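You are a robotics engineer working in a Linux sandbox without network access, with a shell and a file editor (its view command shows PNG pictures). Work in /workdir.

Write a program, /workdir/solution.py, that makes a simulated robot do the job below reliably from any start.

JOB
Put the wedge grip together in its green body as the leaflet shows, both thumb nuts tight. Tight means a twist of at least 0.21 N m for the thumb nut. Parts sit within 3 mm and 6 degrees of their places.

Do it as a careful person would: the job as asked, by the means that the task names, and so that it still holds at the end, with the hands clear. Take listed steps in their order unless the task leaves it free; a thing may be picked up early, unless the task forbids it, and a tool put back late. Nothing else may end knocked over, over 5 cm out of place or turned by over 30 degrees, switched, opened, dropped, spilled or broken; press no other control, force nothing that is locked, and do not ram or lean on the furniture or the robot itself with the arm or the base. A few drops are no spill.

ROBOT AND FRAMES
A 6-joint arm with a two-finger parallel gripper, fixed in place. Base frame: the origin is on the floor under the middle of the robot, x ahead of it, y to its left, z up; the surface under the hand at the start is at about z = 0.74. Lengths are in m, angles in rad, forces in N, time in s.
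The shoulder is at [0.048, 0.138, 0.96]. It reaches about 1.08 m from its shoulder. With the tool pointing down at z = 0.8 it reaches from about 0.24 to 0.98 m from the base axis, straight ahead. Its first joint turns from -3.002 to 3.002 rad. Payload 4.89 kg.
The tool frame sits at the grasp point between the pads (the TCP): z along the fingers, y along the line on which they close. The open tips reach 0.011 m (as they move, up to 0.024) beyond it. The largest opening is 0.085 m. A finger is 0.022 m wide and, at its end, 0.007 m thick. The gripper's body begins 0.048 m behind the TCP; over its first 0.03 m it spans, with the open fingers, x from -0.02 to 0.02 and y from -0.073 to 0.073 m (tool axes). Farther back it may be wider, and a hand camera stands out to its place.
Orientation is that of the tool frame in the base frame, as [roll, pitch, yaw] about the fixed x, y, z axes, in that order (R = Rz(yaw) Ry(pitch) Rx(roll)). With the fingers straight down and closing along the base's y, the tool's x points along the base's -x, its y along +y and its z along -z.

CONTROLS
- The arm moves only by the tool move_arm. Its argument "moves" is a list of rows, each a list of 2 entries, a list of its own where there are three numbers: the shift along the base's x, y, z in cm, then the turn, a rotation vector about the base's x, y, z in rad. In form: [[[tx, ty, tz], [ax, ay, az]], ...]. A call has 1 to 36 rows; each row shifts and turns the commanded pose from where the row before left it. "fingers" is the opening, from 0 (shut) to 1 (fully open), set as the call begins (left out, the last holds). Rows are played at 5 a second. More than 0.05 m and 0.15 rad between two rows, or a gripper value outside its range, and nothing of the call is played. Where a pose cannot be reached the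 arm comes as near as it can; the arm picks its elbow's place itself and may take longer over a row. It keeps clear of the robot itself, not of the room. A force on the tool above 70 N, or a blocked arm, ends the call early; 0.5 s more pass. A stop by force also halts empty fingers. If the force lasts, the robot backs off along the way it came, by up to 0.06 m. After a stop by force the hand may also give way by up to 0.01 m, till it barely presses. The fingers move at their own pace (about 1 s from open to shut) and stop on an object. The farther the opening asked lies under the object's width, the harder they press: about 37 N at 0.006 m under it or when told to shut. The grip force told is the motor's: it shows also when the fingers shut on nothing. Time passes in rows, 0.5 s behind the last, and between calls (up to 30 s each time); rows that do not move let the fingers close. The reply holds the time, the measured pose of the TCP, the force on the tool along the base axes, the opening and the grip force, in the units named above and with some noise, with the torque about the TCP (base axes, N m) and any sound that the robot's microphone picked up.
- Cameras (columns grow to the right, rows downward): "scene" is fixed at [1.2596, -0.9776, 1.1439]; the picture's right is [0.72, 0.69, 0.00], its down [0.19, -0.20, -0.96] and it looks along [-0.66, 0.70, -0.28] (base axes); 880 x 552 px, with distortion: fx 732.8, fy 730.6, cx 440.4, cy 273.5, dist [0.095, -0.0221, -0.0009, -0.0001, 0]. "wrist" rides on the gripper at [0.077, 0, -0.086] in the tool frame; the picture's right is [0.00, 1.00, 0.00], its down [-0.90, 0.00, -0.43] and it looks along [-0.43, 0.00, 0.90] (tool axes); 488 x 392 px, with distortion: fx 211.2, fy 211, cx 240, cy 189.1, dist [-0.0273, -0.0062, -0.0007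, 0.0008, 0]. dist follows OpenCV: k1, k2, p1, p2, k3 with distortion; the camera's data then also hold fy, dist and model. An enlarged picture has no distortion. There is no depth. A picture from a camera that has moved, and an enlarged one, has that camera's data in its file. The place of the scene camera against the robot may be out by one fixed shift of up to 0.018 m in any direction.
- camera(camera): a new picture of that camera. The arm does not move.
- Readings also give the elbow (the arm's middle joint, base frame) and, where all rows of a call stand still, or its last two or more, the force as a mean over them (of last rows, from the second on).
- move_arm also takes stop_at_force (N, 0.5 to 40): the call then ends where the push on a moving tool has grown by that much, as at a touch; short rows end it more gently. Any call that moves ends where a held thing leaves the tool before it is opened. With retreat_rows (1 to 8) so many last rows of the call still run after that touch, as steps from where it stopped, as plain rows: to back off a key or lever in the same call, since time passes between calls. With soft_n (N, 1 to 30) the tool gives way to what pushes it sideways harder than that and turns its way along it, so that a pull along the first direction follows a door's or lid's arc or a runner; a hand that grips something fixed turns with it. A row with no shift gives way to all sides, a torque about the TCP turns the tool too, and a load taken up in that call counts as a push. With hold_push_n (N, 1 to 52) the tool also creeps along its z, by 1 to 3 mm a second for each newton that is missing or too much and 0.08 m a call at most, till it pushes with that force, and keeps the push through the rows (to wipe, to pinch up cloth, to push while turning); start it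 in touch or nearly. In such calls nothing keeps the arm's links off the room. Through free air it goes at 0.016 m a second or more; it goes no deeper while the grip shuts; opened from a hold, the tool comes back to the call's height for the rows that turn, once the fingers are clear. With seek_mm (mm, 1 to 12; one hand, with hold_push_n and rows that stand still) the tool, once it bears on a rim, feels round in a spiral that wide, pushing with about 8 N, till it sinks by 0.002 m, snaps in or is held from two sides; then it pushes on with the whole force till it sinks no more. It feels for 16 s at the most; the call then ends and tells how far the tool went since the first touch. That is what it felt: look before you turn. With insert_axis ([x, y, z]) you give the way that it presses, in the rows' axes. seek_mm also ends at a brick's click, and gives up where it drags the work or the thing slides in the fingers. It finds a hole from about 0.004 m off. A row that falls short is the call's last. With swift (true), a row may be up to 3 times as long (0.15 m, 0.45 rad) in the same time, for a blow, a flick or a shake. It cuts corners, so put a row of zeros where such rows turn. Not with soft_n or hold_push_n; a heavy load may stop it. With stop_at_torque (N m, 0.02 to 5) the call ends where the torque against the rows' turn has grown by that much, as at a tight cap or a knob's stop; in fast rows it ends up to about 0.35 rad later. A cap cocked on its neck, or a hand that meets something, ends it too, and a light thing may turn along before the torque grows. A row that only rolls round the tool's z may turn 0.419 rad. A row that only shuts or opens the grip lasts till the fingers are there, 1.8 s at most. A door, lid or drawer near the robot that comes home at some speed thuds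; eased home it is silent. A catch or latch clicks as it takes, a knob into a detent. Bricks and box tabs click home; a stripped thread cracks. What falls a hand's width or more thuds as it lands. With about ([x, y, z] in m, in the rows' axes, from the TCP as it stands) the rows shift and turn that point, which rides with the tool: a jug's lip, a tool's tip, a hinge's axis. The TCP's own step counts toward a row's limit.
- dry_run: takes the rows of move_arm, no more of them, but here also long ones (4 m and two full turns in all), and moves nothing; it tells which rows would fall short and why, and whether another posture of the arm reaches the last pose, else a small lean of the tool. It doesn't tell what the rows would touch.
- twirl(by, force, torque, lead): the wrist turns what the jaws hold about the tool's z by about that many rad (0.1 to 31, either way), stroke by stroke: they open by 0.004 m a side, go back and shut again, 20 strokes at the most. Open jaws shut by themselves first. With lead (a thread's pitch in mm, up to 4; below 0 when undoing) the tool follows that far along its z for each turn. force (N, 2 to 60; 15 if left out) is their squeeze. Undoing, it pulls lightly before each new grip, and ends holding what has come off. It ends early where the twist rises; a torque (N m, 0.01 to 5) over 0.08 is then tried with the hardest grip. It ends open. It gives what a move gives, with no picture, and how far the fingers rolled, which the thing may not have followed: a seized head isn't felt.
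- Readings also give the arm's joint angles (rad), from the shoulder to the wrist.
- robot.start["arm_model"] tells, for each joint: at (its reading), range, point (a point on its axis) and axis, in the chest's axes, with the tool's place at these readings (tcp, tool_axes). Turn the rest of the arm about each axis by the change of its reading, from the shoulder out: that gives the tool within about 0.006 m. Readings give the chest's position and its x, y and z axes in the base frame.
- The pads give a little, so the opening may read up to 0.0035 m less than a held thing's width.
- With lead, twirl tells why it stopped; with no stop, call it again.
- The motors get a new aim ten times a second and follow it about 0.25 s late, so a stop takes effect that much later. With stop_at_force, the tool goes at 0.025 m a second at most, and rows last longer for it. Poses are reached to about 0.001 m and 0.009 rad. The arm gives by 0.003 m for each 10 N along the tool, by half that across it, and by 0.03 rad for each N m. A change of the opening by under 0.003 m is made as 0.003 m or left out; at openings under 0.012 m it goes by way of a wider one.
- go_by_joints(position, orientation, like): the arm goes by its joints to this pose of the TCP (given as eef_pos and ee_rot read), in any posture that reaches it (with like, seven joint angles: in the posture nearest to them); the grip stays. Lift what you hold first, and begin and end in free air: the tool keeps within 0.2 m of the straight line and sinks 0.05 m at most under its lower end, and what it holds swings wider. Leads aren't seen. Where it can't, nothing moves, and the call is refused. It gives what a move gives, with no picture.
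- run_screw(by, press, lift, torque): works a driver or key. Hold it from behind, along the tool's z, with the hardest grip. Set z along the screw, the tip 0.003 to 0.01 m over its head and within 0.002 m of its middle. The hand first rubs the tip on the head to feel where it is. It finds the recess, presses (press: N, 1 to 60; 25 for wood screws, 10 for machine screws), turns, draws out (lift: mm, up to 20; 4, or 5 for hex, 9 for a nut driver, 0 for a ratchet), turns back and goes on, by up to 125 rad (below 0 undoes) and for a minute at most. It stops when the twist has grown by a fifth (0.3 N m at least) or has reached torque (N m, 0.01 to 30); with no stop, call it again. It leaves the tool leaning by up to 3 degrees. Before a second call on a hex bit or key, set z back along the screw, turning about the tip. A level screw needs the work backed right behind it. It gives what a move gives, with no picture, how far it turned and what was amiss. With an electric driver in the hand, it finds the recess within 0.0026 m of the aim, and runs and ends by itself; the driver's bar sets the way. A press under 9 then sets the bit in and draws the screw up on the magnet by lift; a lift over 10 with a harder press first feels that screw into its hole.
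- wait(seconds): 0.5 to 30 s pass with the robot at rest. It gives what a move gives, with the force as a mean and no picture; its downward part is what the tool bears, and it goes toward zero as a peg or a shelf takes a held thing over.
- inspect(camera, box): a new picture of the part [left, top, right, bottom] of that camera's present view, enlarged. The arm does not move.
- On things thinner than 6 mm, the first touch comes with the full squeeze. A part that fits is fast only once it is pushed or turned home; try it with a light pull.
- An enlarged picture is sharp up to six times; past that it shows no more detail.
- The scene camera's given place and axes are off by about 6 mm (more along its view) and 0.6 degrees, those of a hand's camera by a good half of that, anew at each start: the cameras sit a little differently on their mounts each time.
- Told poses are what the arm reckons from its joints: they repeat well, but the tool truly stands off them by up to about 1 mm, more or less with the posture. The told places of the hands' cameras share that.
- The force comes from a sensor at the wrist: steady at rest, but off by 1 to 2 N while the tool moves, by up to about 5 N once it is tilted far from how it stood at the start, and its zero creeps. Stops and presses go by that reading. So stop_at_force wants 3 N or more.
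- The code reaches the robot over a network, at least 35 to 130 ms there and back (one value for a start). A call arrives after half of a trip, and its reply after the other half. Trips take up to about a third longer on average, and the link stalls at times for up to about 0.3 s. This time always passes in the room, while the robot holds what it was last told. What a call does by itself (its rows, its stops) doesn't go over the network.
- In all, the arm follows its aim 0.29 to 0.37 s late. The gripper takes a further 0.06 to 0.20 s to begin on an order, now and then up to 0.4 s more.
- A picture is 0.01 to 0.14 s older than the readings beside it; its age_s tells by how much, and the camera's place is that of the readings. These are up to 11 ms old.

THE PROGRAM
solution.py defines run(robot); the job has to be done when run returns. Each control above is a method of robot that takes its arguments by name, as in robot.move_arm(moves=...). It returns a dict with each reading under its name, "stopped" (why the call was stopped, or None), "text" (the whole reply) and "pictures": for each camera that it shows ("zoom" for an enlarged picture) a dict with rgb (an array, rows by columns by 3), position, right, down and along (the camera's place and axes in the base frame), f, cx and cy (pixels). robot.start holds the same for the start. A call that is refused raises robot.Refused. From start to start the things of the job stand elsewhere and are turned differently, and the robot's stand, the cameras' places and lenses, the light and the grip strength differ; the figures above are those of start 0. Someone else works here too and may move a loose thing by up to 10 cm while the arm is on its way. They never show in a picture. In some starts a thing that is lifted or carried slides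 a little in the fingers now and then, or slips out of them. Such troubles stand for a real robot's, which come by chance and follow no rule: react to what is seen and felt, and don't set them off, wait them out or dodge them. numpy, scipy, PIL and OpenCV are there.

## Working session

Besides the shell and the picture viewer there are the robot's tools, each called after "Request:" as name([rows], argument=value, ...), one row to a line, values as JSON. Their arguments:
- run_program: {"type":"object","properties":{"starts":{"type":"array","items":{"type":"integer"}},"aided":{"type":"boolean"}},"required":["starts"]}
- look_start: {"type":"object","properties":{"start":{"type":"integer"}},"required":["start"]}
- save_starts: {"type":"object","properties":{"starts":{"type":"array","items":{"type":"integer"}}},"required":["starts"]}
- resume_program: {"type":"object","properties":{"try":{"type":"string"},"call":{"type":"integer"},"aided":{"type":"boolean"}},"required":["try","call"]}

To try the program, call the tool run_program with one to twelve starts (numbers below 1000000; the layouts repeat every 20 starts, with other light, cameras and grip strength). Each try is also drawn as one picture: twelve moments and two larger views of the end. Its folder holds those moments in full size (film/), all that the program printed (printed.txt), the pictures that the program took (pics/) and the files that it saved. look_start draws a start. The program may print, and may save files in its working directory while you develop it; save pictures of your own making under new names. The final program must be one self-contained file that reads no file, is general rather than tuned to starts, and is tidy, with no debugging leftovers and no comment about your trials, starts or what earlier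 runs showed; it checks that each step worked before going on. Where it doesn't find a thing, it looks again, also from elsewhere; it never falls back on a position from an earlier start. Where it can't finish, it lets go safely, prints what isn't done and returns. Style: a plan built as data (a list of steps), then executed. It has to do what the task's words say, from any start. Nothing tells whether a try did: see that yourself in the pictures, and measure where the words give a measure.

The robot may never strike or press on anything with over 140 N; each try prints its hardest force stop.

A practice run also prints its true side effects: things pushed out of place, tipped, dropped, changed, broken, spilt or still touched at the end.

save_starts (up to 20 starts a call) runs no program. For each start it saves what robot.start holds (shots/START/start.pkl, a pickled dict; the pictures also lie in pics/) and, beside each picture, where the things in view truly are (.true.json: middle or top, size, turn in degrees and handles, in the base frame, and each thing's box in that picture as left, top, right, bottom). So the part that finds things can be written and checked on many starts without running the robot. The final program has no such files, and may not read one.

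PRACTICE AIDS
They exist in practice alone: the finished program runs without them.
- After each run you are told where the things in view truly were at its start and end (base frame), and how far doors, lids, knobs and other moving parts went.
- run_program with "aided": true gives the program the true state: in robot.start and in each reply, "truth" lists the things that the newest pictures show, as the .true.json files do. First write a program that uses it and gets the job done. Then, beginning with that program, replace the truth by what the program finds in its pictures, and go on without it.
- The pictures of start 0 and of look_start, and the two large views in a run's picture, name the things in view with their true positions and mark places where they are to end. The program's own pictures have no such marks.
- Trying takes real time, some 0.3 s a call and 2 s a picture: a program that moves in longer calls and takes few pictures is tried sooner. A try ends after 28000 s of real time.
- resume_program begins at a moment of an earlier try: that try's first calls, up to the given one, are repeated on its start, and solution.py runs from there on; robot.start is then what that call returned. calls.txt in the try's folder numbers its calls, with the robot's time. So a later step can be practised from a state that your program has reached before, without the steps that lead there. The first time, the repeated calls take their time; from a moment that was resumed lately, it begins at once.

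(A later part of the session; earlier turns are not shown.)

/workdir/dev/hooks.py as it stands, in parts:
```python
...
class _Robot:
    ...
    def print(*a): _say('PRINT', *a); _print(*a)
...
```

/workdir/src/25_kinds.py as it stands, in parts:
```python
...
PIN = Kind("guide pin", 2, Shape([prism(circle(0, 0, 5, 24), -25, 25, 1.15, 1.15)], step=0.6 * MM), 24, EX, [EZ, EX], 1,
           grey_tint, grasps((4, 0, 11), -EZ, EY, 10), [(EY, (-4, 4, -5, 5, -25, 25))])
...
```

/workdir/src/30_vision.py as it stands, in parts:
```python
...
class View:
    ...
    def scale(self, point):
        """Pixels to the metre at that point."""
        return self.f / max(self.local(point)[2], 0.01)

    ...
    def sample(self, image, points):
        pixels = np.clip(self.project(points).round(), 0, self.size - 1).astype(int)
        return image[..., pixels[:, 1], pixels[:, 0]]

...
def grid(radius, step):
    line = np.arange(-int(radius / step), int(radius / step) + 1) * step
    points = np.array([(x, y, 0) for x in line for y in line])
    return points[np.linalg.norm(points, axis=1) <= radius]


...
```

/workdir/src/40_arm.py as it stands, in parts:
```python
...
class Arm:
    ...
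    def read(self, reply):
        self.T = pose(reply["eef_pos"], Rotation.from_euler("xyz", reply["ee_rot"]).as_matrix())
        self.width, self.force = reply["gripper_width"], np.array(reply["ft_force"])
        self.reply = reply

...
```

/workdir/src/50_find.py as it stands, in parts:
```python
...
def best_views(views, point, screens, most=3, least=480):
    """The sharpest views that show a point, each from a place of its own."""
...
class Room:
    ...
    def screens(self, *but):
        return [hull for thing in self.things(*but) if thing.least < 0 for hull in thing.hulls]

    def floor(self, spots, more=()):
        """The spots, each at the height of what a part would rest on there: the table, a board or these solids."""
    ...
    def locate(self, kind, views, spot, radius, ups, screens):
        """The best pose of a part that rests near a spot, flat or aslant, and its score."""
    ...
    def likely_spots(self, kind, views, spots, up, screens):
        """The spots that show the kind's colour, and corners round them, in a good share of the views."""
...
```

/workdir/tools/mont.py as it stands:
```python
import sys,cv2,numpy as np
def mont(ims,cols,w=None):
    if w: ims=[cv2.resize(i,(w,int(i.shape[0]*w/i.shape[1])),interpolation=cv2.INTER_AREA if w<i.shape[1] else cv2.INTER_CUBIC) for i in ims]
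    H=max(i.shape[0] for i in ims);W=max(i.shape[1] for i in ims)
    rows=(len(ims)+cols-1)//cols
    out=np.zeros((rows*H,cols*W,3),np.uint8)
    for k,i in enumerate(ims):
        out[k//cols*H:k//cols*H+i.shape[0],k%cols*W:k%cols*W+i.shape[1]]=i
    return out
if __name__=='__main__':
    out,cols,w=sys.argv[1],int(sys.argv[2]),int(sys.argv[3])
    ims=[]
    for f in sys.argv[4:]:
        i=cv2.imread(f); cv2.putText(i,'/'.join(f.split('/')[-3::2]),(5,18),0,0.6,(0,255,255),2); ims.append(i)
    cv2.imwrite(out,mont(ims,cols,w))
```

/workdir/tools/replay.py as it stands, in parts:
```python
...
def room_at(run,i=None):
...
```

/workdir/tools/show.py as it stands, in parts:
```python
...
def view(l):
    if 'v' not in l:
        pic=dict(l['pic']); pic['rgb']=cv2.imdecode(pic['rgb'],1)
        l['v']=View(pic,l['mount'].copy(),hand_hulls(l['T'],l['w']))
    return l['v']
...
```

```bash
cd /workdir && ls runs; cat tools/seg.sh; cat dev/hooks.py; cat tools/replay.py; cat tools/ed.py
```

```text
002_start0
003_start0
004_start0
005_start0
006_start0
006_start8
007_start1
007_start10
007_start11
007_start12
007_start2
007_start3
007_start4
007_start6
007_start7
007_start9
008_start7
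009_start7
010_start7
011_start7
012_start0
012_start1
012_start2
012_start3
013_start2
014_start0
014_start1
014_start2
014_start3
015_start10
015_start11
015_start4
015_start6
015_start8
015_start9
016_start11
017_start0
017_start11
017_start3
018_start15
018_start16
018_start17
018_start19
019_start11
019_start15
019_start17
019_start19
020_start11
021_start11
022_start11
023_start11
024_start11
025_start7
#!/bin/bash
# usage: seg.sh RUN 'start pattern' lines [skip]
d=$(ls -d /workdir/runs/$1* | tail -1)
awk "/$2/{f=1} f" $d/trace.txt | grep -v "^      " | sed -e 's/move_arm //' -e 's/, /,/g' -e 's/the force on the tool changed by as much as was asked.*/touch/' -e 's/; the commanded pose.*//' -e "s/{'stop_at_force': \([0-9]*\)}/sf\1/" -e 's/ body \[.*//' -e 's/stopped in row/row/'| grep -v -E "^    #[0-9]+ [0-9]+  t .*[0-9] $" | grep -v -E "fingers': 0\.[1-9]|fingers': 1|sf12 " | cut -c1-175 | tail -n +${4:-1} | head -$3


# ======================= development hooks
import pickle as _pickle, time as _time, traceback as _tb
_LOG = []
_TXT = []
def _say(*a):
    _TXT.append(' '.join(str(x) for x in a))
def _v(x, k=1000, n=1): return str(np.round(np.asarray(x) * k, n).tolist())
def _pp(T): return _v(T[:3, 3]) + _v(np.degrees(Rotation.from_matrix(T[:3, :3]).as_euler('xyz')), 1)
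class _Robot:
    def __init__(s, r): s.r, s.start, s.Refused, s.n, s.truth = r, r.start, r.Refused, 0, {}
    def __getattr__(s, name):
        def call(**k):
            s.n += 1
            o = getattr(s.r, name)(**k)
            if name in ('move_arm', 'twirl', 'wait'):
                _say(f'    #{s.n} {name}', len(k.get('moves', [])), {a: (round(b, 3) if isinstance(b, float) else b) for a, b in k.items() if a != 'moves'} or '', 't', o['time'], _v(o['eef_pos']), 'F', o['ft_force'], 'w', o['gripper_width'], o['grip_force'], o['stopped'] or '',
                     *[l for l in o['text'].split('\n') if (name == 'twirl' or 'seek_mm' in k) and not l.startswith(('time','eef','ee_','ft_','grip','joint','elbow','chest','mean','wrist','stopped')) or 'sound' in l or 'heard' in l])
            else:
                pic = list(o['pictures'].values())[0]
                s.pic = pic
                if o.get('truth'): s.truth = o['truth']
            return o
        return call
_take = Eyes.take
def _take2(self, camera, points=None):
    v = _take(self, camera, points)
    v.id = len(_LOG)
    pic = dict(self.robot.pic); pic['rgb'] = cv2.imencode('.jpg', pic['rgb'], [1, 97, cv2.IMWRITE_JPEG_SAMPLING_FACTOR, cv2.IMWRITE_JPEG_SAMPLING_FACTOR_444])[1]
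    _LOG.append(dict(tag=f'#{self.robot.n}', cam=camera, pic=pic, T=self.arm.T, w=self.arm.width, mount=self.mounts[camera].copy(), truth=self.robot.truth))
    return v
Eyes.take = _take2
_F = []
def _note(views, part, screens=None):
    for v in views:
        _LOG[v.id].setdefault('fits', []).append((part.kind.name, part.T.copy()))
        _LOG[v.id]['mount'] = v.mount.copy()
        _LOG[v.id]['room'] = _snap()
def _snap():
    r = _F[0].room
    return dict(body=r.body.T, leaflet=r.leaflet and r.leaflet.T, boards={k: b.T for k, b in r.boards.items()}, clutter={k: b.T for k, b in r.clutter.items()},
                parts=[(p.kind.name, p.T, p.seat) for p in r.parts], grey=r.grey, table=r.arm.table)
def _err(part):
    tr = [t for t in (_F[0].robot.truth or []) if t['name'] == part.kind.name]
    if not tr: return ''
    t = min(tr, key=lambda t: np.linalg.norm(part.middle - t['centre']))
    return 'err' + _v(part.middle - t['centre']) + f" yaw {t['yaw']} tilt {t['tilt']}"
def _wrap(cls, name, after=None):
    f = getattr(cls, name)
    def g(self, *a, **k):
        t = _time.process_time()
        try:
            r = f(self, *a, **k)
        except Trouble as e:
            _say(f'  {name} TROUBLE {e}'); raise
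        _say(f'  {name} [{_time.process_time() - t:.1f}s #{_F[0].robot.n}]', after(self, r, *a, **k) if after else '')
        return r
    setattr(cls, name, g)
def _mv(m): return 'None' if m is None else f"cost {m.cost:.2f} seats {m.seats} w {m.grasp.width*1e3:.0f} open {m.opening*1e3:.0f} rel {m.release*1e3:.0f} pick {_pp(m.start @ m.grasp.pose)} end {_pp(m.end @ m.grasp.pose)}"
def _ex(self, r, part, views):
    _note(views, part); sc = self.screens(part)
    return f"{r} {part.kind.name} {_pp(part.T)} views {[v.id for v in views]} {[round(float(self.judge(part.kind, [v], part.T, sc)), 2) for v in views]} {_err(part)}"
def _gr(self, views):
    _note(views, self.held); sc = self.room.screens(self.held)
    return f"grip {_pp(self.grip)} views {[v.id for v in views]} {[round(float(support(self.held.shape, [v], self.held.T, sc)), 2) for v in views]} {_err(self.held)}"
def _sv(self, r, *a, **k):
    _LOG[-1]['room'] = _snap()
    return f"pics {len(_LOG)} body {_pp(self.body.T)} leaf {self.leaflet and _pp(self.leaflet.T)} boards {list(self.boards)} clutter {list(self.clutter)} scene {self.eyes.scene_true}" + ''.join(f"\n      {p.kind.name} {_v(p.middle)} up {_v(p.T[2,:3],1,2)}" for p in self.parts if p.seat is None)
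_wl = Room.watch_leaflet
def _wl2(self):
    n = len(_LOG); _wl(self)
    if len(_LOG) > n: _say('  leaflet', _pp(self.leaflet.T), round(self.arm.shoulder_gap(self.arm.aim, self.leaflet), 4), [(t['centre'], t['yaw']) for t in _F[0].robot.truth if 'leaflet' in t['name']])
Room.watch_leaflet = _wl2
_wrap(Room, 'search_body', _sv); _wrap(Fitter, 'draw_out'); _wrap(Room, 'confirm', lambda s, r, p: f'{p.kind.name} {p in s.parts}'); _wrap(Room, 'survey', _sv); _wrap(Room, 'search', _sv); _wrap(Room, 'examine', _ex)
_wrap(Room, 'true_cameras', lambda s, r: _pp(s.eyes.mounts['wrist']))
_wrap(Room, 'reckon_body', lambda s, v, sc: _pp(s.body.T) + f' {support(BODY, v, s.body.T, sc):.2f}')
_wrap(Planner, 'choose', lambda s, r, *a: _mv(r))
_wrap(Fitter, 'take', lambda s, r, *a: _mv(r)); _wrap(Fitter, 'look_at_grip', _gr)
_wrap(Fitter, 'insert', lambda s, r, *a: f'height {s.height_over(r)*1e3:.1f}'); _wrap(Fitter, 'set_down'); _wrap(Fitter, 'recover')
_cs = Fitter.check_seat
def _cs2(self, step, part):
    n = len(_LOG)
    try: return _cs(self, step, part)
    finally:
        for l in _LOG[n:]: l.setdefault('fits', []).append((part.kind.name, part.T.copy())); l['room'] = _snap()
        seat = part.kind.likest(self.room.body.T @ step.seat, part.T)
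        _say('  SEAT', step.name, 'off', _v((part.middle - apply(seat, part.shape.middle)) @ self.room.body.T[:3, :3]), 'deg', round(np.degrees(angle_between(seat, part.T)), 1), 'views', list(range(n, len(_LOG))), _err(part))
Fitter.check_seat = _cs2
_do = Fitter.do
def _do2(self, step):
    _say('STEP', step.name, '#', self.robot.n)
    if STOP_AT and step.name == STOP_AT: return False
    return _do(self, step)
Fitter.do = _do2
_init = Fitter.__init__
def _init2(self, robot):
    _F[:] = [self]; _init(self, robot)
Fitter.__init__ = _init2
_run = run
STOP_AT = None
def run(robot):
    _LOG.clear(); _TXT.clear()
    global print
    _print = __import__('builtins').print
    def print(*a): _say('PRINT', *a); _print(*a)
    try: _run(_Robot(robot))
    except Exception: print(_tb.format_exc()[-1200:])
    finally:
        _pickle.dump(_LOG, open('log.pkl', 'wb')); open('trace.txt', 'w').write('\n'.join(_TXT) + '\n')
# builds a Room from a try's log, for offline work
exec(open('/workdir/tools/show.py').read().split("if __name__")[0])
class FakeRobot:
    def __init__(s,start): s.start=start
def start_of(run):
    d=sorted(glob.glob(f'/workdir/runs/{run}*'))[-1]; n=int(d.split('start')[-1].split('_')[0])%20
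    return pickle.load(open(f'/workdir/shots/{n}/start.pkl','rb'))
def room_at(run,i=None):
    L=load(run); st=start_of(run); rb=FakeRobot(st); arm=Arm(rb); eyes=Eyes(rb,arm); room=Room(arm,eyes)
    if i is None: i=next(j for j,l in enumerate(L) if 'room' in l)
    r=next(m['room'] for m in L[i:] if 'room' in m)
    room.body=Thing(BODY,r['body']); arm.table=r['table']; room.grey=r['grey']
    if r['leaflet'] is not None: room.leaflet=Thing(LEAFLET,r['leaflet'],.001)
    room.boards={k:Thing({-1:JAW_BOARD,1:PIN_BOARD}[k],T,.0005) for k,T in r['boards'].items()}
    if 'tub' in r['clutter']: room.clutter.update(tub=Thing(TUB,r['clutter']['tub'],.005),washing=Thing(WASHING,r['clutter']['tub'],soft=True))
    for n,T,s in r['parts']:
        p=Part(KN[n],T,.002*(s is None)); p.seat=s; room.parts.append(p)
    wm=[l['mount'] for l in L[:i+1] if l['cam']=='wrist'][-1]; eyes.mounts['wrist'][:]=wm
    for l in L[:i+1]:
        if l['cam']=='wrist': l['mount']=wm
    return L,room,i
def sub(f,a,b):
    f='/workdir/'+f; s=open(f).read(); assert s.count(a)==1,(f,s.count(a),a); open(f,'w').write(s.replace(a,b))
def cut(f,a,b,new):
    f='/workdir/'+f; s=open(f).read(); assert s.count(a)==1,(f,s.count(a),a); i=s.index(a); j=s.index(b,i+1) if b else len(s); open(f,'w').write(s[:i]+new+s[j:])
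```

```bash
cd /workdir && tools/seg.sh 025 'STEP pusher' 70
```

```text
STEP pusher block # 37
  choose [7.4s #37] cost 1.62 seats False w 21 open 35 rel 35 pick [477.6,-304.7,801.7][180.0,15.0,-105.1] end [757.9,-20.5,794.5][180.0,15.0,178.5]
  examine [0.1s #39] True pusher block [478.0,-302.8,764.2][0.0,-0.0,75.0] views [26] [0.84] err[-0.0,-0.8,-0.8] yaw 75.0 tilt 0
  examine [0.1s #42] True pusher block [478.3,-301.6,764.2][-0.0,-0.0,75.0] views [26,27] [0.67,0.91] err[0.3,0.4,-0.8] yaw 75.0 tilt 0
    #44 17 sf6 t 92.8 [479.3,-307.5,806.8] F [-0.3,0.2,1.5] w 0.0353 0.2 
    #45 15 sf20 t 96.5 [473.0,-316.3,855.4] F [0.0,0.1,0.5] w 0.0353 0.1 
  take TROUBLE the fingers did not get round the pusher block
PRINT pusher block: the fingers did not get round the pusher block
  choose [6.5s #45] cost 1.52 seats False w 21 open 35 rel 35 pick [477.7,-303.8,801.8][180.0,-15.0,75.1] end [762.5,-20.6,794.5][180.0,-15.0,178.5]
  examine [0.1s #47] True pusher block [478.6,-301.5,764.2][-0.0,0.0,75.1] views [28] [0.86] err[0.6,0.5,-0.8] yaw 75.0 tilt 0
  examine [0.1s #49] True pusher block [478.2,-302.7,764.2][0.0,0.0,75.0] views [28,29] [0.71,0.83] err[0.2,-0.7,-0.8] yaw 75.0 tilt 0
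    #51 16 sf6 t 116.0 [479.0,-307.5,806.5] F [-0.6,0.1,1.4] w 0.0353 0.1 
    #52 16 sf20 t 119.9 [473.4,-317.6,858.7] F [-0.7,0.4,0.5] w 0.0353 0.1 
  take TROUBLE the fingers did not get round the pusher block
PRINT pusher block: the fingers did not get round the pusher block
  choose [6.7s #52] cost 2.15 seats False w 21 open 26 rel 35 pick [477.3,-306.3,780.6][180.0,30.0,-105.0] end [757.7,-17.8,773.3][180.0,30.0,133.5]
  examine [0.1s #54] True pusher block [478.3,-302.6,764.1][-0.0,-0.0,75.1] views [30] [0.81] err[0.3,-0.6,-0.9] yaw 75.0 tilt 0
  examine [0.1s #57] True pusher block [478.3,-301.2,764.1][-0.0,-0.0,75.1] views [30,31] [0.53,0.92] err[0.3,0.8,-0.9] yaw 75.0 tilt 0
    #59 16 sf6 t 141.6 [477.8,-305.3,779.7] F [-0.8,0.2,1.8] w 0.0265 0.0 
    #60 4 {'fingers': 0.0} t 143.4 [477.6,-305.2,779.8] F [-1.6,0.8,2.4] w 0.0209 39.6 
    #61 12 sf18 t 146.5 [477.6,-304.8,819.0] F [-1.1,0.5,-5.3] w 0.0209 40.1 
  take [0.5s #61] cost 2.15 seats False w 21 open 26 rel 35 pick [477.4,-304.8,780.6][-180.0,30.0,-104.9] end [757.7,-17.8,773.3][180.0,30.0,133.5]
  look_at_grip [0.4s #65] grip [4.3,0.4,14.9][179.6,-29.9,-180.0] views [32,33] [0.7,0.81] err[0.8,-1.0,0.1] yaw -47.0 tilt 0
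    #67 11 sf4 t 159.2 [756.3,-18.2,771.9] F [-0.2,-0.5,-6.0] w 0.0209 40.1 row 7: touch
  set_down [0.6s #70] 
  choose [0.3s #70] cost 0.48 seats True w 21 open 35 rel 29 pick [759.1,-20.5,789.5][179.9,0.3,133.5] end [569.6,-100.4,805.3][180.0,-0.0,90.0]
  examine [0.1s #72] True pusher block [759.4,-21.1,756.7][0.0,-0.0,-46.7] views [34] [0.87] err[0.4,-1.1,-0.3] yaw -47.0 tilt 0
  examine [0.1s #74] True pusher block [759.6,-20.3,756.7][-0.0,-0.0,-46.7] views [34,35] [0.62,0.86] err[0.6,-0.3,-0.3] yaw -47.0 tilt 0
    #76 17 sf6 t 175.2 [759.8,-20.4,788.7] F [0.0,0.3,1.3] w 0.0353 0.1 
    #77 5 {'fingers': 0.0} t 177.5 [759.7,-20.4,788.8] F [-0.3,-0.2,0.4] w 0.0209 39.7 
    #78 12 sf18 t 180.5 [759.7,-20.1,828.1] F [0.0,0.3,-6.5] w 0.0209 40.1 
  take [0.4s #78] cost 0.48 seats True w 21 open 35 rel 29 pick [759.6,-20.3,789.3][-180.0,0.0,133.3] end [569.6,-100.4,805.3][180.0,-0.0,90.0]
    #81 5 {'fingers': 0.0} t 187.8 [557.7,-95.5,869.2] F [-0.1,0.3,-0.1] w 0.0 28.2 
FAULT pusher block
PRINT pusher block: test drop
    #83 12 sf10 t 192.1 [557.6,-95.1,908.7] F [0.2,0.0,-0.1] w 0.0 28.1 
  examine [0.0s #100] True pusher block [594.4,-94.1,778.7][81.4,-12.3,109.7] views [44] [0.88] err[0.4,-0.1,-0.3] yaw -70.0 tilt 82
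  confirm [0.2s #100] pusher block True
  search_body [13.1s #100] pics 45
  search [16.1s #100] pics 45
  recover [16.1s #100] 
  choose [3.7s #100] cost 1.29 seats False w 34 open 48 rel 48 pick [598.9,-115.8,795.2][168.7,-41.8,115.5] end [760.8,0.5,810.8][180.0,60.0,88.5]
  examine [0.1s #102] True pusher block [594.9,-94.2,778.3][82.1,-11.8,109.6] views [45] [0.9] err[0.9,-0.2,-0.7] yaw -70.0 tilt 82
  examine [0.1s #105] True pusher block [594.1,-94.4,779.0][81.7,-12.0,109.8] views [45,46] [0.82,0.89] err[0.1,-0.4,-0.0] yaw -70.0 tilt 82
    #107 16 sf6 t 247.0 [599.1,-115.4,796.0] F [-0.8,0.9,2.2] w 0.0481 0.0 
    #108 5 {'fingers': 0.0} t 249.2 [598.9,-115.6,796.0] F [-0.8,1.3,2.1] w 0.034 40.2 
    #109 12 sf18 t 252.3 [599.4,-116.0,835.4] F [-0.9,1.7,-4.9] w 0.034 39.9 
  take [0.4s #109] cost 1.29 seats False w 34 open 48 rel 48 pick [598.6,-116.0,795.6][169.1,-41.6,115.3] end [760.8,0.5,810.8][180.0,60.0,88.5]
  look_at_grip [0.3s #112] grip [4.5,0.2,28.5][-89.9,-30.6,-0.4] views [47,48] [0.71,0.73] err[0.2,-1.4,-0.2] yaw -44.0 tilt 90
    #114 11 sf4 t 263.6 [760.8,1.6,810.8] F [0.5,0.3,-5.4] w 0.034 39.8 row 7: touch
  set_down [0.5s #117] 
  choose [2.3s #117] cost 0.64 seats False w 21 open 35 rel 35 pick [750.9,-20.5,798.8][-179.4,29.8,178.5] end [760.1,-26.8,766.2][-180.0,-60.0,88.5]
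  examine [0.0s #119] True pusher block [760.6,-19.5,792.8][-60.9,90.0,-62.2] views [49] [0.74] err[0.6,-0.5,-0.2] yaw 90.0 tilt 90
  examine [0.1s #122] True pusher block [762.9,-19.4,792.8][-40.3,90.0,-43.5] views [49,50] [0.11,0.82] err[2.9,-0.4,-0.2] yaw 90.0 tilt 90
    #124 17 sf6 t 286.3 [753.5,-18.3,798.5] F [-1.2,-1.1,0.7] w 0.0347 0.1 
    #125 5 {'fingers': 0.0} t 288.4 [753.5,-18.4,798.5] F [-1.0,-1.4,0.7] w 0.022 39.0 
    #126 12 sf18 t 291.4 [753.8,-18.3,837.4] F [-0.4,-0.4,-6.6] w 0.022 39.1 
  take [0.9s #126] cost 0.64 seats False w 21 open 35 rel 35 pick [753.5,-18.8,799.0][-180.0,30.0,176.8] end [760.1,-26.8,766.2][-180.0,-60.0,88.5]
  look_at_grip [0.4s #129] grip [-5.7,-0.1,7.0][-0.1,-59.7,-0.7] views [51,52] [0.78,0.81] err[0.3,-2.2,-1.7] yaw -91.0 tilt 179
    #131 11 sf4 t 301.9 [761.2,-24.7,763.5] F [-1.3,1.5,-2.8] w 0.022 39.7 row 8: touch
  set_down [0.6s #134] 
  choose [0.3s #134] cost 0.50 seats True w 21 open 35 rel 29 pick [761.1,-21.5,787.6][179.9,-0.0,88.3] end [569.6,-100.4,805.3][180.0,-0.0,90.0]
  examine [0.0s #136] True pusher block [761.9,-18.6,756.8][180.0,0.0,88.0] views [53] [0.8] err[0.9,0.4,-0.2] yaw -92.0 tilt 180
  examine [0.1s #138] True pusher block [761.8,-18.7,756.7][-180.0,-0.0,88.2] views [53,54] [0.81,0.8] err[0.8,0.3,-0.3] yaw -92.0 tilt 180
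    #140 17 sf6 t 322.5 [761.4,-18.7,788.3] F [0.0,0.3,0.3] w 0.0347 0.0 
    #141 5 {'fingers': 0.0} t 324.8 [761.3,-18.7,788.3] F [-1.2,0.0,0.5] w 0.0209 39.8 
    #142 12 sf18 t 327.9 [761.3,-18.3,828.0] F [0.0,-0.2,-6.4] w 0.0209 39.7 
  take [0.5s #142] cost 0.50 seats True w 21 open 35 rel 29 pick [761.8,-18.7,789.3][-180.0,-0.0,88.2] end [569.6,-100.4,805.3][180.0,-0.0,90.0]
  reckon_body [0.1s #144] [599.8,-100.6,739.7][-0.0,-0.0,89.9] 0.83
  look_at_grip [0.4s #146] grip [-0.2,-0.1,31.6][179.5,0.1,179.9] views [56,57] [0.7,0.76] err[0.0,-0.9,-0.5] yaw -90.0 tilt 180
```

```bash
cd /workdir && ls runs/025_start7 | head -20; grep -n "#4[2-6] \|#5[0-2] " runs/025_start7/trace.txt | cut -c1-260; grep -n "leaflet" runs/025_start7/trace.txt | head; sed -n 40,54p runs/025_start7/calls.txt | cut -c1-250
```

```text
calls.txt
film
film.png
log.pkl
pics
printed.txt
solution.py
trace.txt
34:    #43 move_arm 2  t 88.8 [473.4, -318.6, 860.6] F [-0.6, -0.2, 0.7] w 0.0353 0.1 
35:    #44 move_arm 17 {'stop_at_force': 6} t 92.8 [479.3, -307.5, 806.8] F [-0.3, 0.2, 1.5] w 0.0353 0.2 
36:    #45 move_arm 15 {'stop_at_force': 20} t 96.5 [473.0, -316.3, 855.4] F [0.0, 0.1, 0.5] w 0.0353 0.1 
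40:    #46 move_arm 5  t 104.8 [480.7, -292.5, 879.5] F [-0.6, -0.4, 1.1] w 0.0353 0.0 
44:    #50 move_arm 2  t 112.1 [473.6, -319.4, 858.7] F [-0.2, 0.4, 1.2] w 0.0353 0.0 
45:    #51 move_arm 16 {'stop_at_force': 6} t 116.0 [479.0, -307.5, 806.5] F [-0.6, 0.1, 1.4] w 0.0353 0.1 
46:    #52 move_arm 16 {'stop_at_force': 20} t 119.9 [473.4, -317.6, 858.7] F [-0.7, 0.4, 0.5] w 0.0353 0.1 
40 80.0 s move_arm
41 87.5 s move_arm
42 87.6 s inspect
43 88.8 s move_arm
44 92.8 s move_arm
45 96.5 s move_arm
46 104.8 s move_arm
47 104.9 s inspect
48 110.9 s move_arm
49 110.9 s inspect
50 112.1 s move_arm
51 116.0 s move_arm
52 119.9 s move_arm
53 128.5 s move_arm
54 128.5 s inspect
```

```bash
cd /workdir && tools/seg.sh 025 'STEP right guide pin' 90
```

```text
STEP right guide pin # 463
  choose [0.9s #463] cost 0.33 seats True w 10 open 24 rel 18 pick [496.1,99.9,807.5][-180.0,-0.0,179.1] end [610.6,-64.4,816.3][179.8,0.0,90.4]
  choose [0.8s #463] cost 0.33 seats True w 10 open 24 rel 18 pick [498.3,159.4,807.4][-180.0,0.0,178.6] end [610.6,-64.4,816.3][179.8,0.0,90.4]
  examine [0.0s #465] True guide pin [499.8,99.4,772.1][-0.0,-0.0,-1.0] views [169] [0.77] err[0.8,-0.6,-0.9] yaw 88.0 tilt 0
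  examine [0.0s #468] True guide pin [500.1,99.8,772.1][-0.0,0.0,-1.4] views [169,170] [0.74,0.82] err[1.1,-0.2,-0.9] yaw 88.0 tilt 0
    #470 17 sf6 t 1104.1 [496.2,99.5,806.3] F [-0.2,0.5,0.8] w 0.0245 0.0 
    #471 4 {'fingers': 0.0} t 1106.0 [496.2,99.5,806.4] F [-0.1,0.2,0.9] w 0.0101 39.3 
    #472 12 sf18 t 1109.0 [496.1,99.6,845.9] F [0.1,-0.2,-0.2] w 0.0101 40.1 
  take [0.4s #472] cost 0.33 seats True w 10 open 24 rel 18 pick [496.1,99.9,807.4][-180.0,-0.0,178.6] end [610.6,-64.4,816.3][179.8,0.0,90.4]
    #475 4 {'fingers': 0.0} t 1117.7 [722.9,-170.1,871.5] F [-0.2,0.8,0.4] w 0.0 31.7 
FAULT right guide pin table [-70.4,-129.0,97.3]
PRINT right guide pin: test drop
    #477 12 sf10 t 1122.1 [722.8,-169.8,911.1] F [0.0,-0.2,-0.2] w 0.0 31.8 
  search [3.5s #484] pics 175
  recover [3.5s #484] 
  choose [0.7s #484] cost 0.33 seats True w 10 open 24 rel 18 pick [498.3,159.4,807.4][-180.0,0.0,178.6] end [610.6,-64.4,816.3][179.8,0.0,90.4]
  choose [16.7s #484] cost 0.87 seats False w 10 open 24 rel 24 pick [712.4,-305.7,774.5][180.0,-0.0,-92.6] end [760.1,-60.8,767.8][180.0,0.0,-49.6]
  examine [0.0s #486] True guide pin [502.3,159.2,772.1][0.0,-0.0,-1.0] views [175] [0.78] err[0.3,-0.8,-0.9] yaw 88.0 tilt 0
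  examine [0.1s #489] True guide pin [502.4,159.8,772.1][-0.0,-0.0,-1.1] views [175,176] [0.72,0.8] err[0.4,-0.2,-0.9] yaw 88.0 tilt 0
    #491 17 sf6 t 1165.9 [498.6,160.1,806.5] F [0.3,0.1,0.6] w 0.0236 0.0 
    #492 4 {'fingers': 0.0} t 1168.0 [498.5,160.1,806.5] F [0.3,0.2,0.6] w 0.0101 39.5 
    #493 12 sf18 t 1171.1 [498.5,160.1,845.7] F [0.1,0.6,-0.2] w 0.0101 39.9 
  take [0.4s #493] cost 0.33 seats True w 10 open 24 rel 18 pick [498.4,159.9,807.4][-180.0,0.0,178.9] end [610.6,-64.4,816.3][179.8,0.0,90.4]
  reckon_body [0.1s #495] [600.0,-100.4,739.8][-0.2,-0.0,89.9] 0.68
  look_at_grip [0.3s #497] grip [-3.0,0.2,33.9][-179.8,0.7,-0.0] views [178,179] [0.68,0.73] err[0.9,-0.0,-0.2] yaw -1.0 tilt 0
  reckon_body [0.1s #499] [599.9,-100.5,739.5][-0.2,-0.0,89.9] 0.68
  look_at_grip [0.3s #501] grip [-3.1,0.5,33.8][-179.8,0.5,-0.1] views [181,182] [0.61,0.7] err[0.6,0.6,-0.7] yaw -1.0 tilt 0
    #503 11 sf8 t 1183.0 [610.1,-65.0,814.8] F [-0.3,0.0,6.5] w 0.0101 39.8 
  insert [1.3s #503] height 0.4
  SEAT right guide pin off [0.3,-0.8,-0.0] deg 0.7 views [183,184] err[1.1,0.8,-0.4] yaw -1.0 tilt 0
STEP left guide pin # 508
  choose [17.3s #508] cost 0.84 seats False w 10 open 24 rel 24 pick [712.4,-305.7,774.5][180.0,-0.0,-92.6] end [760.0,-60.7,767.5][180.0,0.0,175.4]
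  examine [0.6s #510] True guide pin [714.1,-294.5,765.0][-12.4,0.2,-0.9] views [185] [0.71] err[-53.9,-139.5,20.0] yaw -69.0 tilt 90
  choose [0.8s #510] cost 0.33 seats True w 10 open 24 rel 18 pick [717.8,-288.9,799.8][-169.1,5.9,149.7] end [610.4,-135.9,815.9][179.7,-0.0,89.7]
  examine [0.5s #513] False guide pin [714.1,-294.5,765.0][-12.4,0.2,-0.9] views [185,186] [0.71,0.15] err[-53.9,-139.5,20.0] yaw -69.0 tilt 90
  examine [0.6s #521] False guide pin [531.3,-235.1,752.1][1.1,-90.0,-3.7] views [191] [0.01] err[-78.7,-166.1,-28.9] yaw -1.0 tilt 0
  examine [0.7s #523] False guide pin [531.3,-235.1,752.1][1.1,-90.0,-3.7] views [192] [0.01] err[-78.7,-166.1,-28.9] yaw -1.0 tilt 0
  confirm [1.7s #523] guide pin False
  examine [0.6s #534] True guide pin [650.3,-91.5,761.7][-128.5,-76.9,-141.9] views [197] [0.55] err[40.3,-22.5,-19.3] yaw -1.0 tilt 0
  confirm [0.9s #534] guide pin True
  search_body [13.4s #534] pics 198
  search [19.5s #534] pics 198
  take TROUBLE the guide pin was not where it had been seen
PRINT left guide pin: the guide pin was not where it had been seen
  choose [21.8s #534] None
  examine [0.4s #536] True guide pin [650.5,-90.5,761.6][-128.2,-77.0,-142.5] views [198] [0.58] err[40.5,-21.5,-19.4] yaw -1.0 tilt 0
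  confirm [0.6s #536] guide pin True
    #537 4 {'fingers': 0.0} t 1295.1 [650.5,-58.0,883.2] F [0.0,0.0,1.0] w 0.0 32.4 
  draw_out TROUBLE there is no clear way to the guide pin
PRINT left guide pin: there is no clear way to the guide pin
  choose [19.8s #537] None
  examine [0.4s #539] True guide pin [650.3,-103.9,764.7][-12.7,-0.2,2.2] views [199] [0.64] err[40.3,-34.9,-16.3] yaw -1.0 tilt 0
  confirm [0.6s #539] guide pin True
    #541 8 sf5 t 1335.6 [654.1,-98.9,810.1] F [0.0,0.0,0.8] w 0.0 32.8 
    #543 14 sf15 t 1340.1 [700.7,-80.9,805.9] F [0.0,-0.5,0.4] w 0.0 32.5 
  search [5.0s #551] pics 204
  draw_out [5.2s #551] 
  choose [13.1s #551] None
  examine [0.2s #553] True guide pin [651.6,-94.1,748.3][-96.4,-79.2,-174.0] views [204] [0.63] err[41.6,-25.1,-32.7] yaw -1.0 tilt 0
  confirm [0.4s #553] guide pin True
  choose [12.9s #553] None
PRINT left guide pin: there is no room to take the guide pin
  choose [12.8s #553] None
  examine [0.3s #555] True guide pin [654.5,-89.2,765.0][-10.2,10.2,0.1] views [205] [0.78] err[44.5,-20.2,-16.0] yaw -1.0 tilt 0
  confirm [0.5s #555] guide pin True
    #556 7 {'fingers': 0.0} t 1405.6 [628.3,-117.3,870.5] F [0.5,0.8,-0.2] w 0.0 28.0 
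    #558 8 sf5 t 1412.8 [662.8,-85.4,809.8] F [-0.2,-0.4,1.2] w 0.0 28.3 
    #560 14 sf15 t 1417.3 [711.0,-72.3,805.4] F [-0.5,-0.5,0.8] w 0.0 28.2 
  examine [0.5s #570] True guide pin [643.1,82.2,751.3][-92.3,-77.5,90.3] views [210] [0.65] err[33.1,151.2,-29.7] yaw -1.0 tilt 0
  confirm [0.6s #570] guide pin True
  search [4.4s #570] pics 211
  draw_out [4.6s #570] 
  choose [9.7s #570] None
  examine [0.5s #572] True guide pin [642.5,82.3,751.4][-91.5,-77.6,89.4] views [211] [0.65] err[32.5,151.3,-29.6] yaw -1.0 tilt 0
  confirm [0.6s #572] guide pin True
  choose [9.4s #572] None
PRINT left guide pin: there is no room to take the guide pin
  choose [9.5s #572] None
  examine [0.5s #574] True guide pin [642.4,82.3,751.5][-90.8,-77.6,88.6] views [212] [0.66] err[32.4,151.3,-29.5] yaw -1.0 tilt 0
  confirm [0.6s #574] guide pin True
  choose [9.2s #574] None
PRINT left guide pin: there is no room to take the guide pin
  choose [9.5s #574] None
  examine [0.5s #576] True guide pin [642.3,82.4,751.8][-89.8,-77.7,87.7] views [213] [0.65] err[32.3,151.4,-29.2] yaw -1.0 tilt 0
  confirm [0.6s #576] guide pin True
  choose [9.4s #576] None
PRINT left guide pin: there is no room to take the guide pin
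  choose [9.7s #576] None
  examine [0.5s #578] True guide pin [642.2,82.4,751.8][-89.1,-77.7,86.9] views [214] [0.65] err[32.2,151.4,-29.2] yaw -1.0 tilt 0
  confirm [0.6s #578] guide pin True
```

```bash
cd /workdir && export OMP_NUM_THREADS=1 && cat tools/show.py && python tools/show.py 025 171 172 173 174 185 186 197 205 210 && echo ok
```

```text
# usage: show.py RUN id id ...   -> /tmp/v.png : pictures of a try with the fits drawn in
exec(open('/workdir/tools/lib.py').read())
KN={k.name:k for k in KINDS}
def load(run):
    d=sorted(glob.glob(f'/workdir/runs/{run}*'))[-1]
    L=pickle.load(open(d+'/log.pkl','rb'))
    return L
def view(l):
    if 'v' not in l:
        pic=dict(l['pic']); pic['rgb']=cv2.imdecode(pic['rgb'],1)
        l['v']=View(pic,l['mount'].copy(),hand_hulls(l['T'],l['w']))
    return l['v']
def items_of(L,i,room=False):
    l=L[i]; it=[(KN[n].shape,T) for n,T in l.get('fits',[])[-1:]]
    if room or not it:
        r=next((m['room'] for m in L[i:] if 'room' in m),None)
        if r:
            it+=[(BODY,r['body'])]+[(KN[n].shape,T) for n,T,s in r['parts']]
            if r['leaflet'] is not None: it.append((LEAFLET,r['leaflet']))
            it+=[({-1:JAW_BOARD,1:PIN_BOARD}[k],T) for k,T in r['boards'].items()]
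    return it
if __name__=='__main__':
    L=load(sys.argv[1]); ims=[]
    for a in sys.argv[2:]:
        i=int(a.rstrip('rn')); v=view(L[i])
        im=draw(v,[] if a.endswith('n') else items_of(L,i,a.endswith('r')),1,label=f"{i} {L[i]['cam']} {L[i]['tag']}")
        ims.append(im)
    n=len(ims); cols=1 if n==1 else 2 if n<=4 else 3; W=1000 if n==1 else 700 if n<=4 else 520; H=int(W*0.8)
    out=np.zeros((H*((n+cols-1)//cols),W*cols,3),np.uint8)
    for j,im in enumerate(ims):
        k=min(W/im.shape[1],H/im.shape[0]); im=cv2.resize(im,None,fx=k,fy=k,interpolation=cv2.INTER_AREA)[:H,:W]
        out[j//cols*H:j//cols*H+im.shape[0],j%cols*W:j%cols*W+im.shape[1]]=im
    cv2.imwrite('/tmp/v.png',out)
ok
```

View /tmp/v.png

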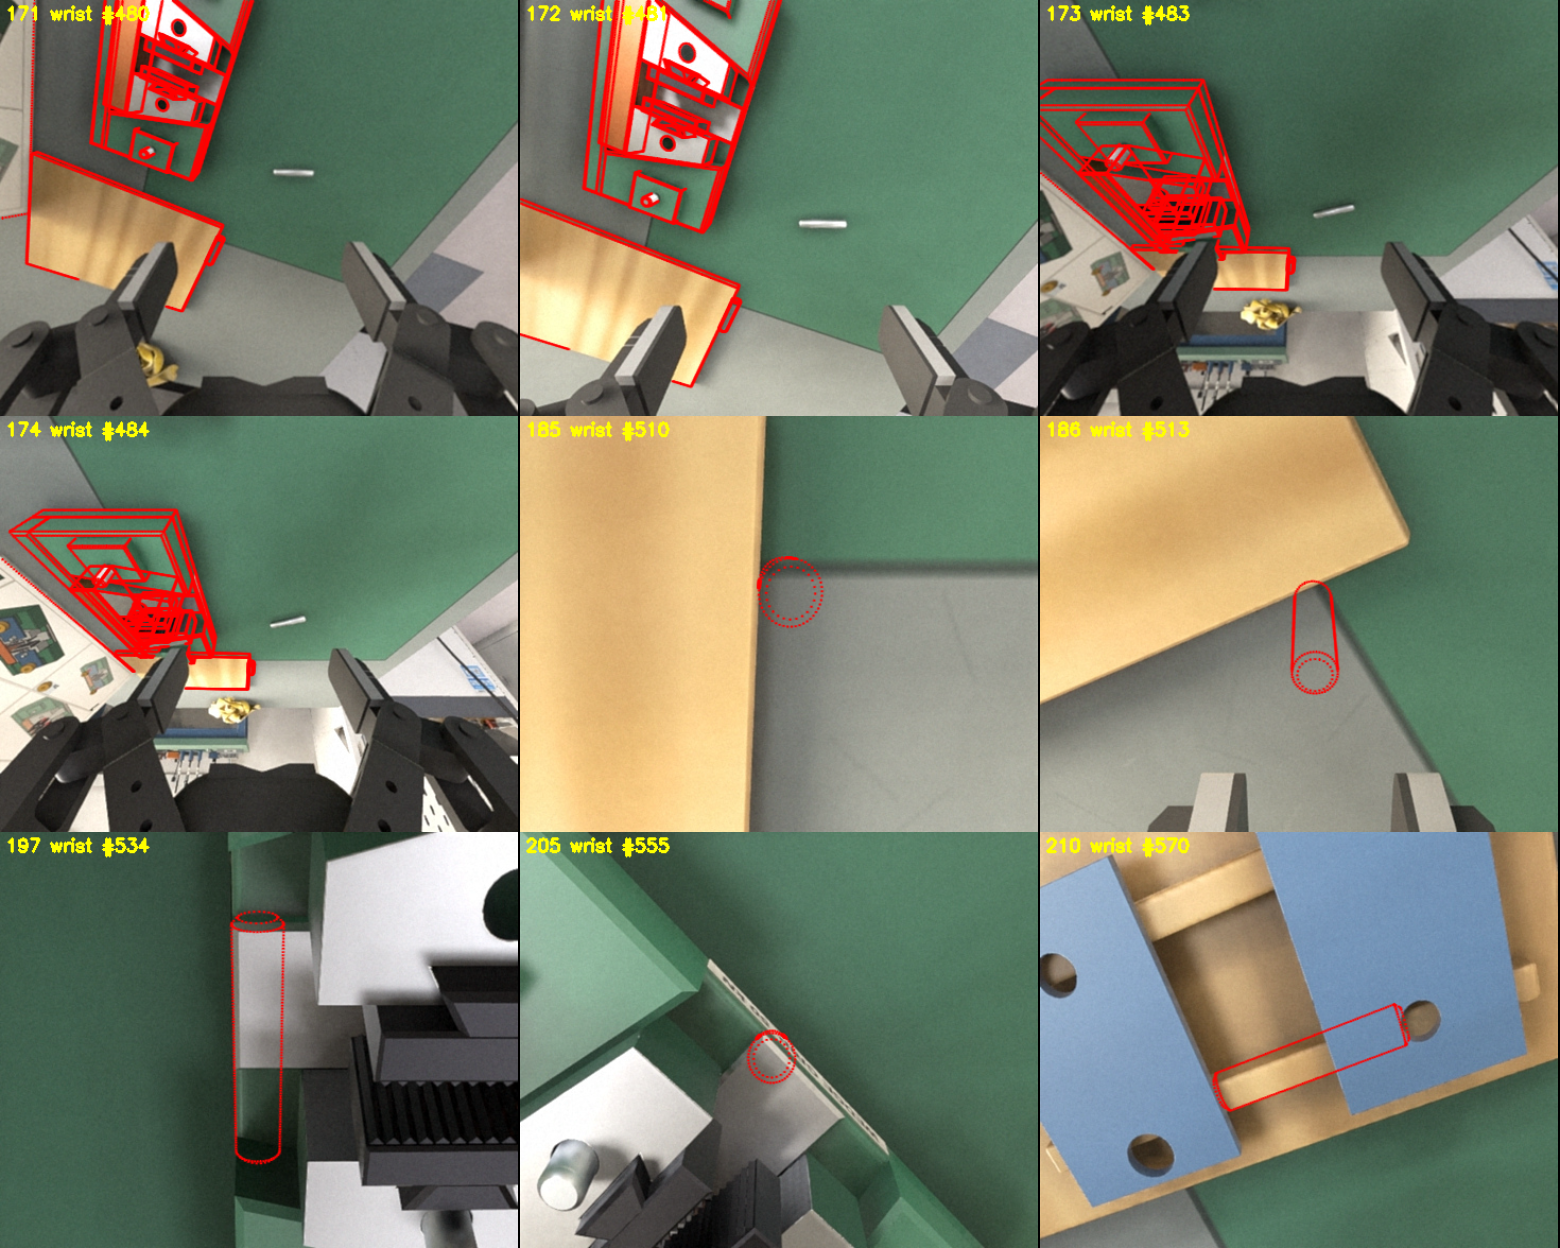

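```bash
cd /workdir && export OMP_NUM_THREADS=1 && cat tools/lib.py | head -60; cat > /tmp/t20.py <<'E'
exec(open('/workdir/tools/replay.py').read())
L,room,i=room_at('025',174)
views=[view(L[j]) for j in range(171,175)]
room.parts=[p for p in room.parts if not (p.kind is PIN and p.middle[1]<-0.2)]
print(room.grey,[ (p.kind.name,p.middle.round(3)) for p in room.parts if p.kind is PIN])
spot=np.array([0.768,-0.155,0.74]); sc=room.screens()
for v in views:
    print(v.scale(spot), v.sample(np.moveaxis(v.rgb,2,0), spot+np.array([[0,0,z] for z in (0,0.003,0.005,.008,.01)])).T.tolist())
for up in PIN.ups:
    lk=room.likely_spots(PIN,views,room.floor(np.array([0.7228,-0.1698,.74])+grid(0.2,0.003)),up,sc)
    print(up,len(lk), (np.linalg.norm(lk-spot,axis=1)<0.02).sum())
s,T=room.locate(PIN,best_views(views,spot,sc),spot,0.012,PIN.ups,sc); print(s,T.round(3))
E
python /tmp/t20.py
```

```text
import os; os.environ['OMP_NUM_THREADS']='1'; os.environ['OPENBLAS_NUM_THREADS']='1'
import glob,pickle,sys,json,time
for _f in sorted(glob.glob('/workdir/src/[0-9]*.py')): exec(compile(open(_f).read(),_f,'exec'))
cv2.setNumThreads(1)
sys.path.insert(0,'/workdir/tools')
from mont import mont
np.set_printoptions(suppress=True,linewidth=200,precision=4)
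def draw(v,items,k=1,screens=(),label=None):
    im=cv2.resize(v.rgb[...,::-1],None,fx=k,fy=k,interpolation=cv2.INTER_CUBIC)
    for S,T in items:
        for u in v.trace(S,T,v.hand+list(screens))[1]:
            if np.abs(u).max()<5000: cv2.circle(im,tuple(np.int32(((u+.5)*k-.5)*16)),9,(0,0,255),-1,cv2.LINE_AA,4)
    if label: cv2.putText(im,str(label),(5,18),0,0.55,(0,255,255),2)
    return im
def truth(s):
    T={}
    for c in ('scene','wrist'):
        for t in json.load(open(f'/workdir/shots/{s}/pics/000_{c}.true.json'))['things']:
            T[(t['name'],tuple(t['centre']))]=t
    return list(T.values())
def yaw(T): return np.degrees(np.arctan2(T[1,0],T[0,0]))
STARTS=[s for s in range(20) if s!=5]
def load_log(s):
    f=sorted(glob.glob(f'/workdir/runs/00[678]_start{s}/log.pkl'))[-1]
    L=pickle.load(open(f,'rb')); mounts={'wrist':np.eye(4),'scene':np.eye(4)}
    tr={}
    for l in L:
        l['v']=View(l['pic'],mounts[l['cam']],hand_hulls(l['T'],l['w']))
        for t in l['truth'] or []: tr[(t['name'],tuple(t['centre']))]=t
    return L,mounts,list(tr.values())
def tpose(t): return pose([*t['centre'][:2],0.74],rot(EZ*np.radians(t['yaw'])))
def calibrated(s):
    L,mounts,tr=load_log(s)
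    B0=tpose([t for t in tr if t['name']=='grip body'][0])
    vs=[l['v'] for l in L if l['tag']=='body']
    B=fit(BODY,vs,B0,narrowing(.005)+[.00025]*2,level(.02,.1,.01),mount=mounts['wrist'])
    sv=[l['v'] for l in L if l['tag']=='scenebody']
    G,_=find_standing(BODY,sv,B[:3,3],grid(.05,.003),[np.radians(yaw(B))],.002)
    G=fit(BODY,sv,G,narrowing(.002),loose(.02,.02))
    m=mounts['scene']; told=sv[0].told
    m[:3,3]=told[:3,:3].T@(B[:3,3]-G[:3,3])
    fit(BODY,sv,B,narrowing(.002),loose(1e-5,1e-5),mount=m)
    return L,mounts,tr,B,B0
LOGS=[0,1,2,3,4,6,7,8,9,10,11,12]
[133.5  134.5  127.25] [('guide pin', array([0.502, 0.159, 0.772]))]
723.9666729045357 [[196, 199, 197], [191, 194, 192], [184, 185, 181], [184, 185, 181], [158, 158, 152]]
853.1867965312845 [[199, 204, 202], [255, 255, 254], [247, 245, 244], [242, 241, 237], [215, 215, 209]]
750.0911846561573 [[58, 67, 57], [132, 135, 133], [198, 200, 200], [174, 173, 169], [127, 132, 123]]
640.7089687676142 [[60, 76, 65], [106, 116, 110], [187, 194, 189], [202, 203, 194], [151, 158, 143]]
[0. 0. 1.] 2197 21
[1. 0. 0.] 567 59
0.6362395383192367 [[ 0.    -0.355 -0.935  0.768]
 [-0.     0.935 -0.355 -0.155]
 [ 1.     0.     0.     0.744]
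 [ 0.     0.     0.     1.   ]]
```

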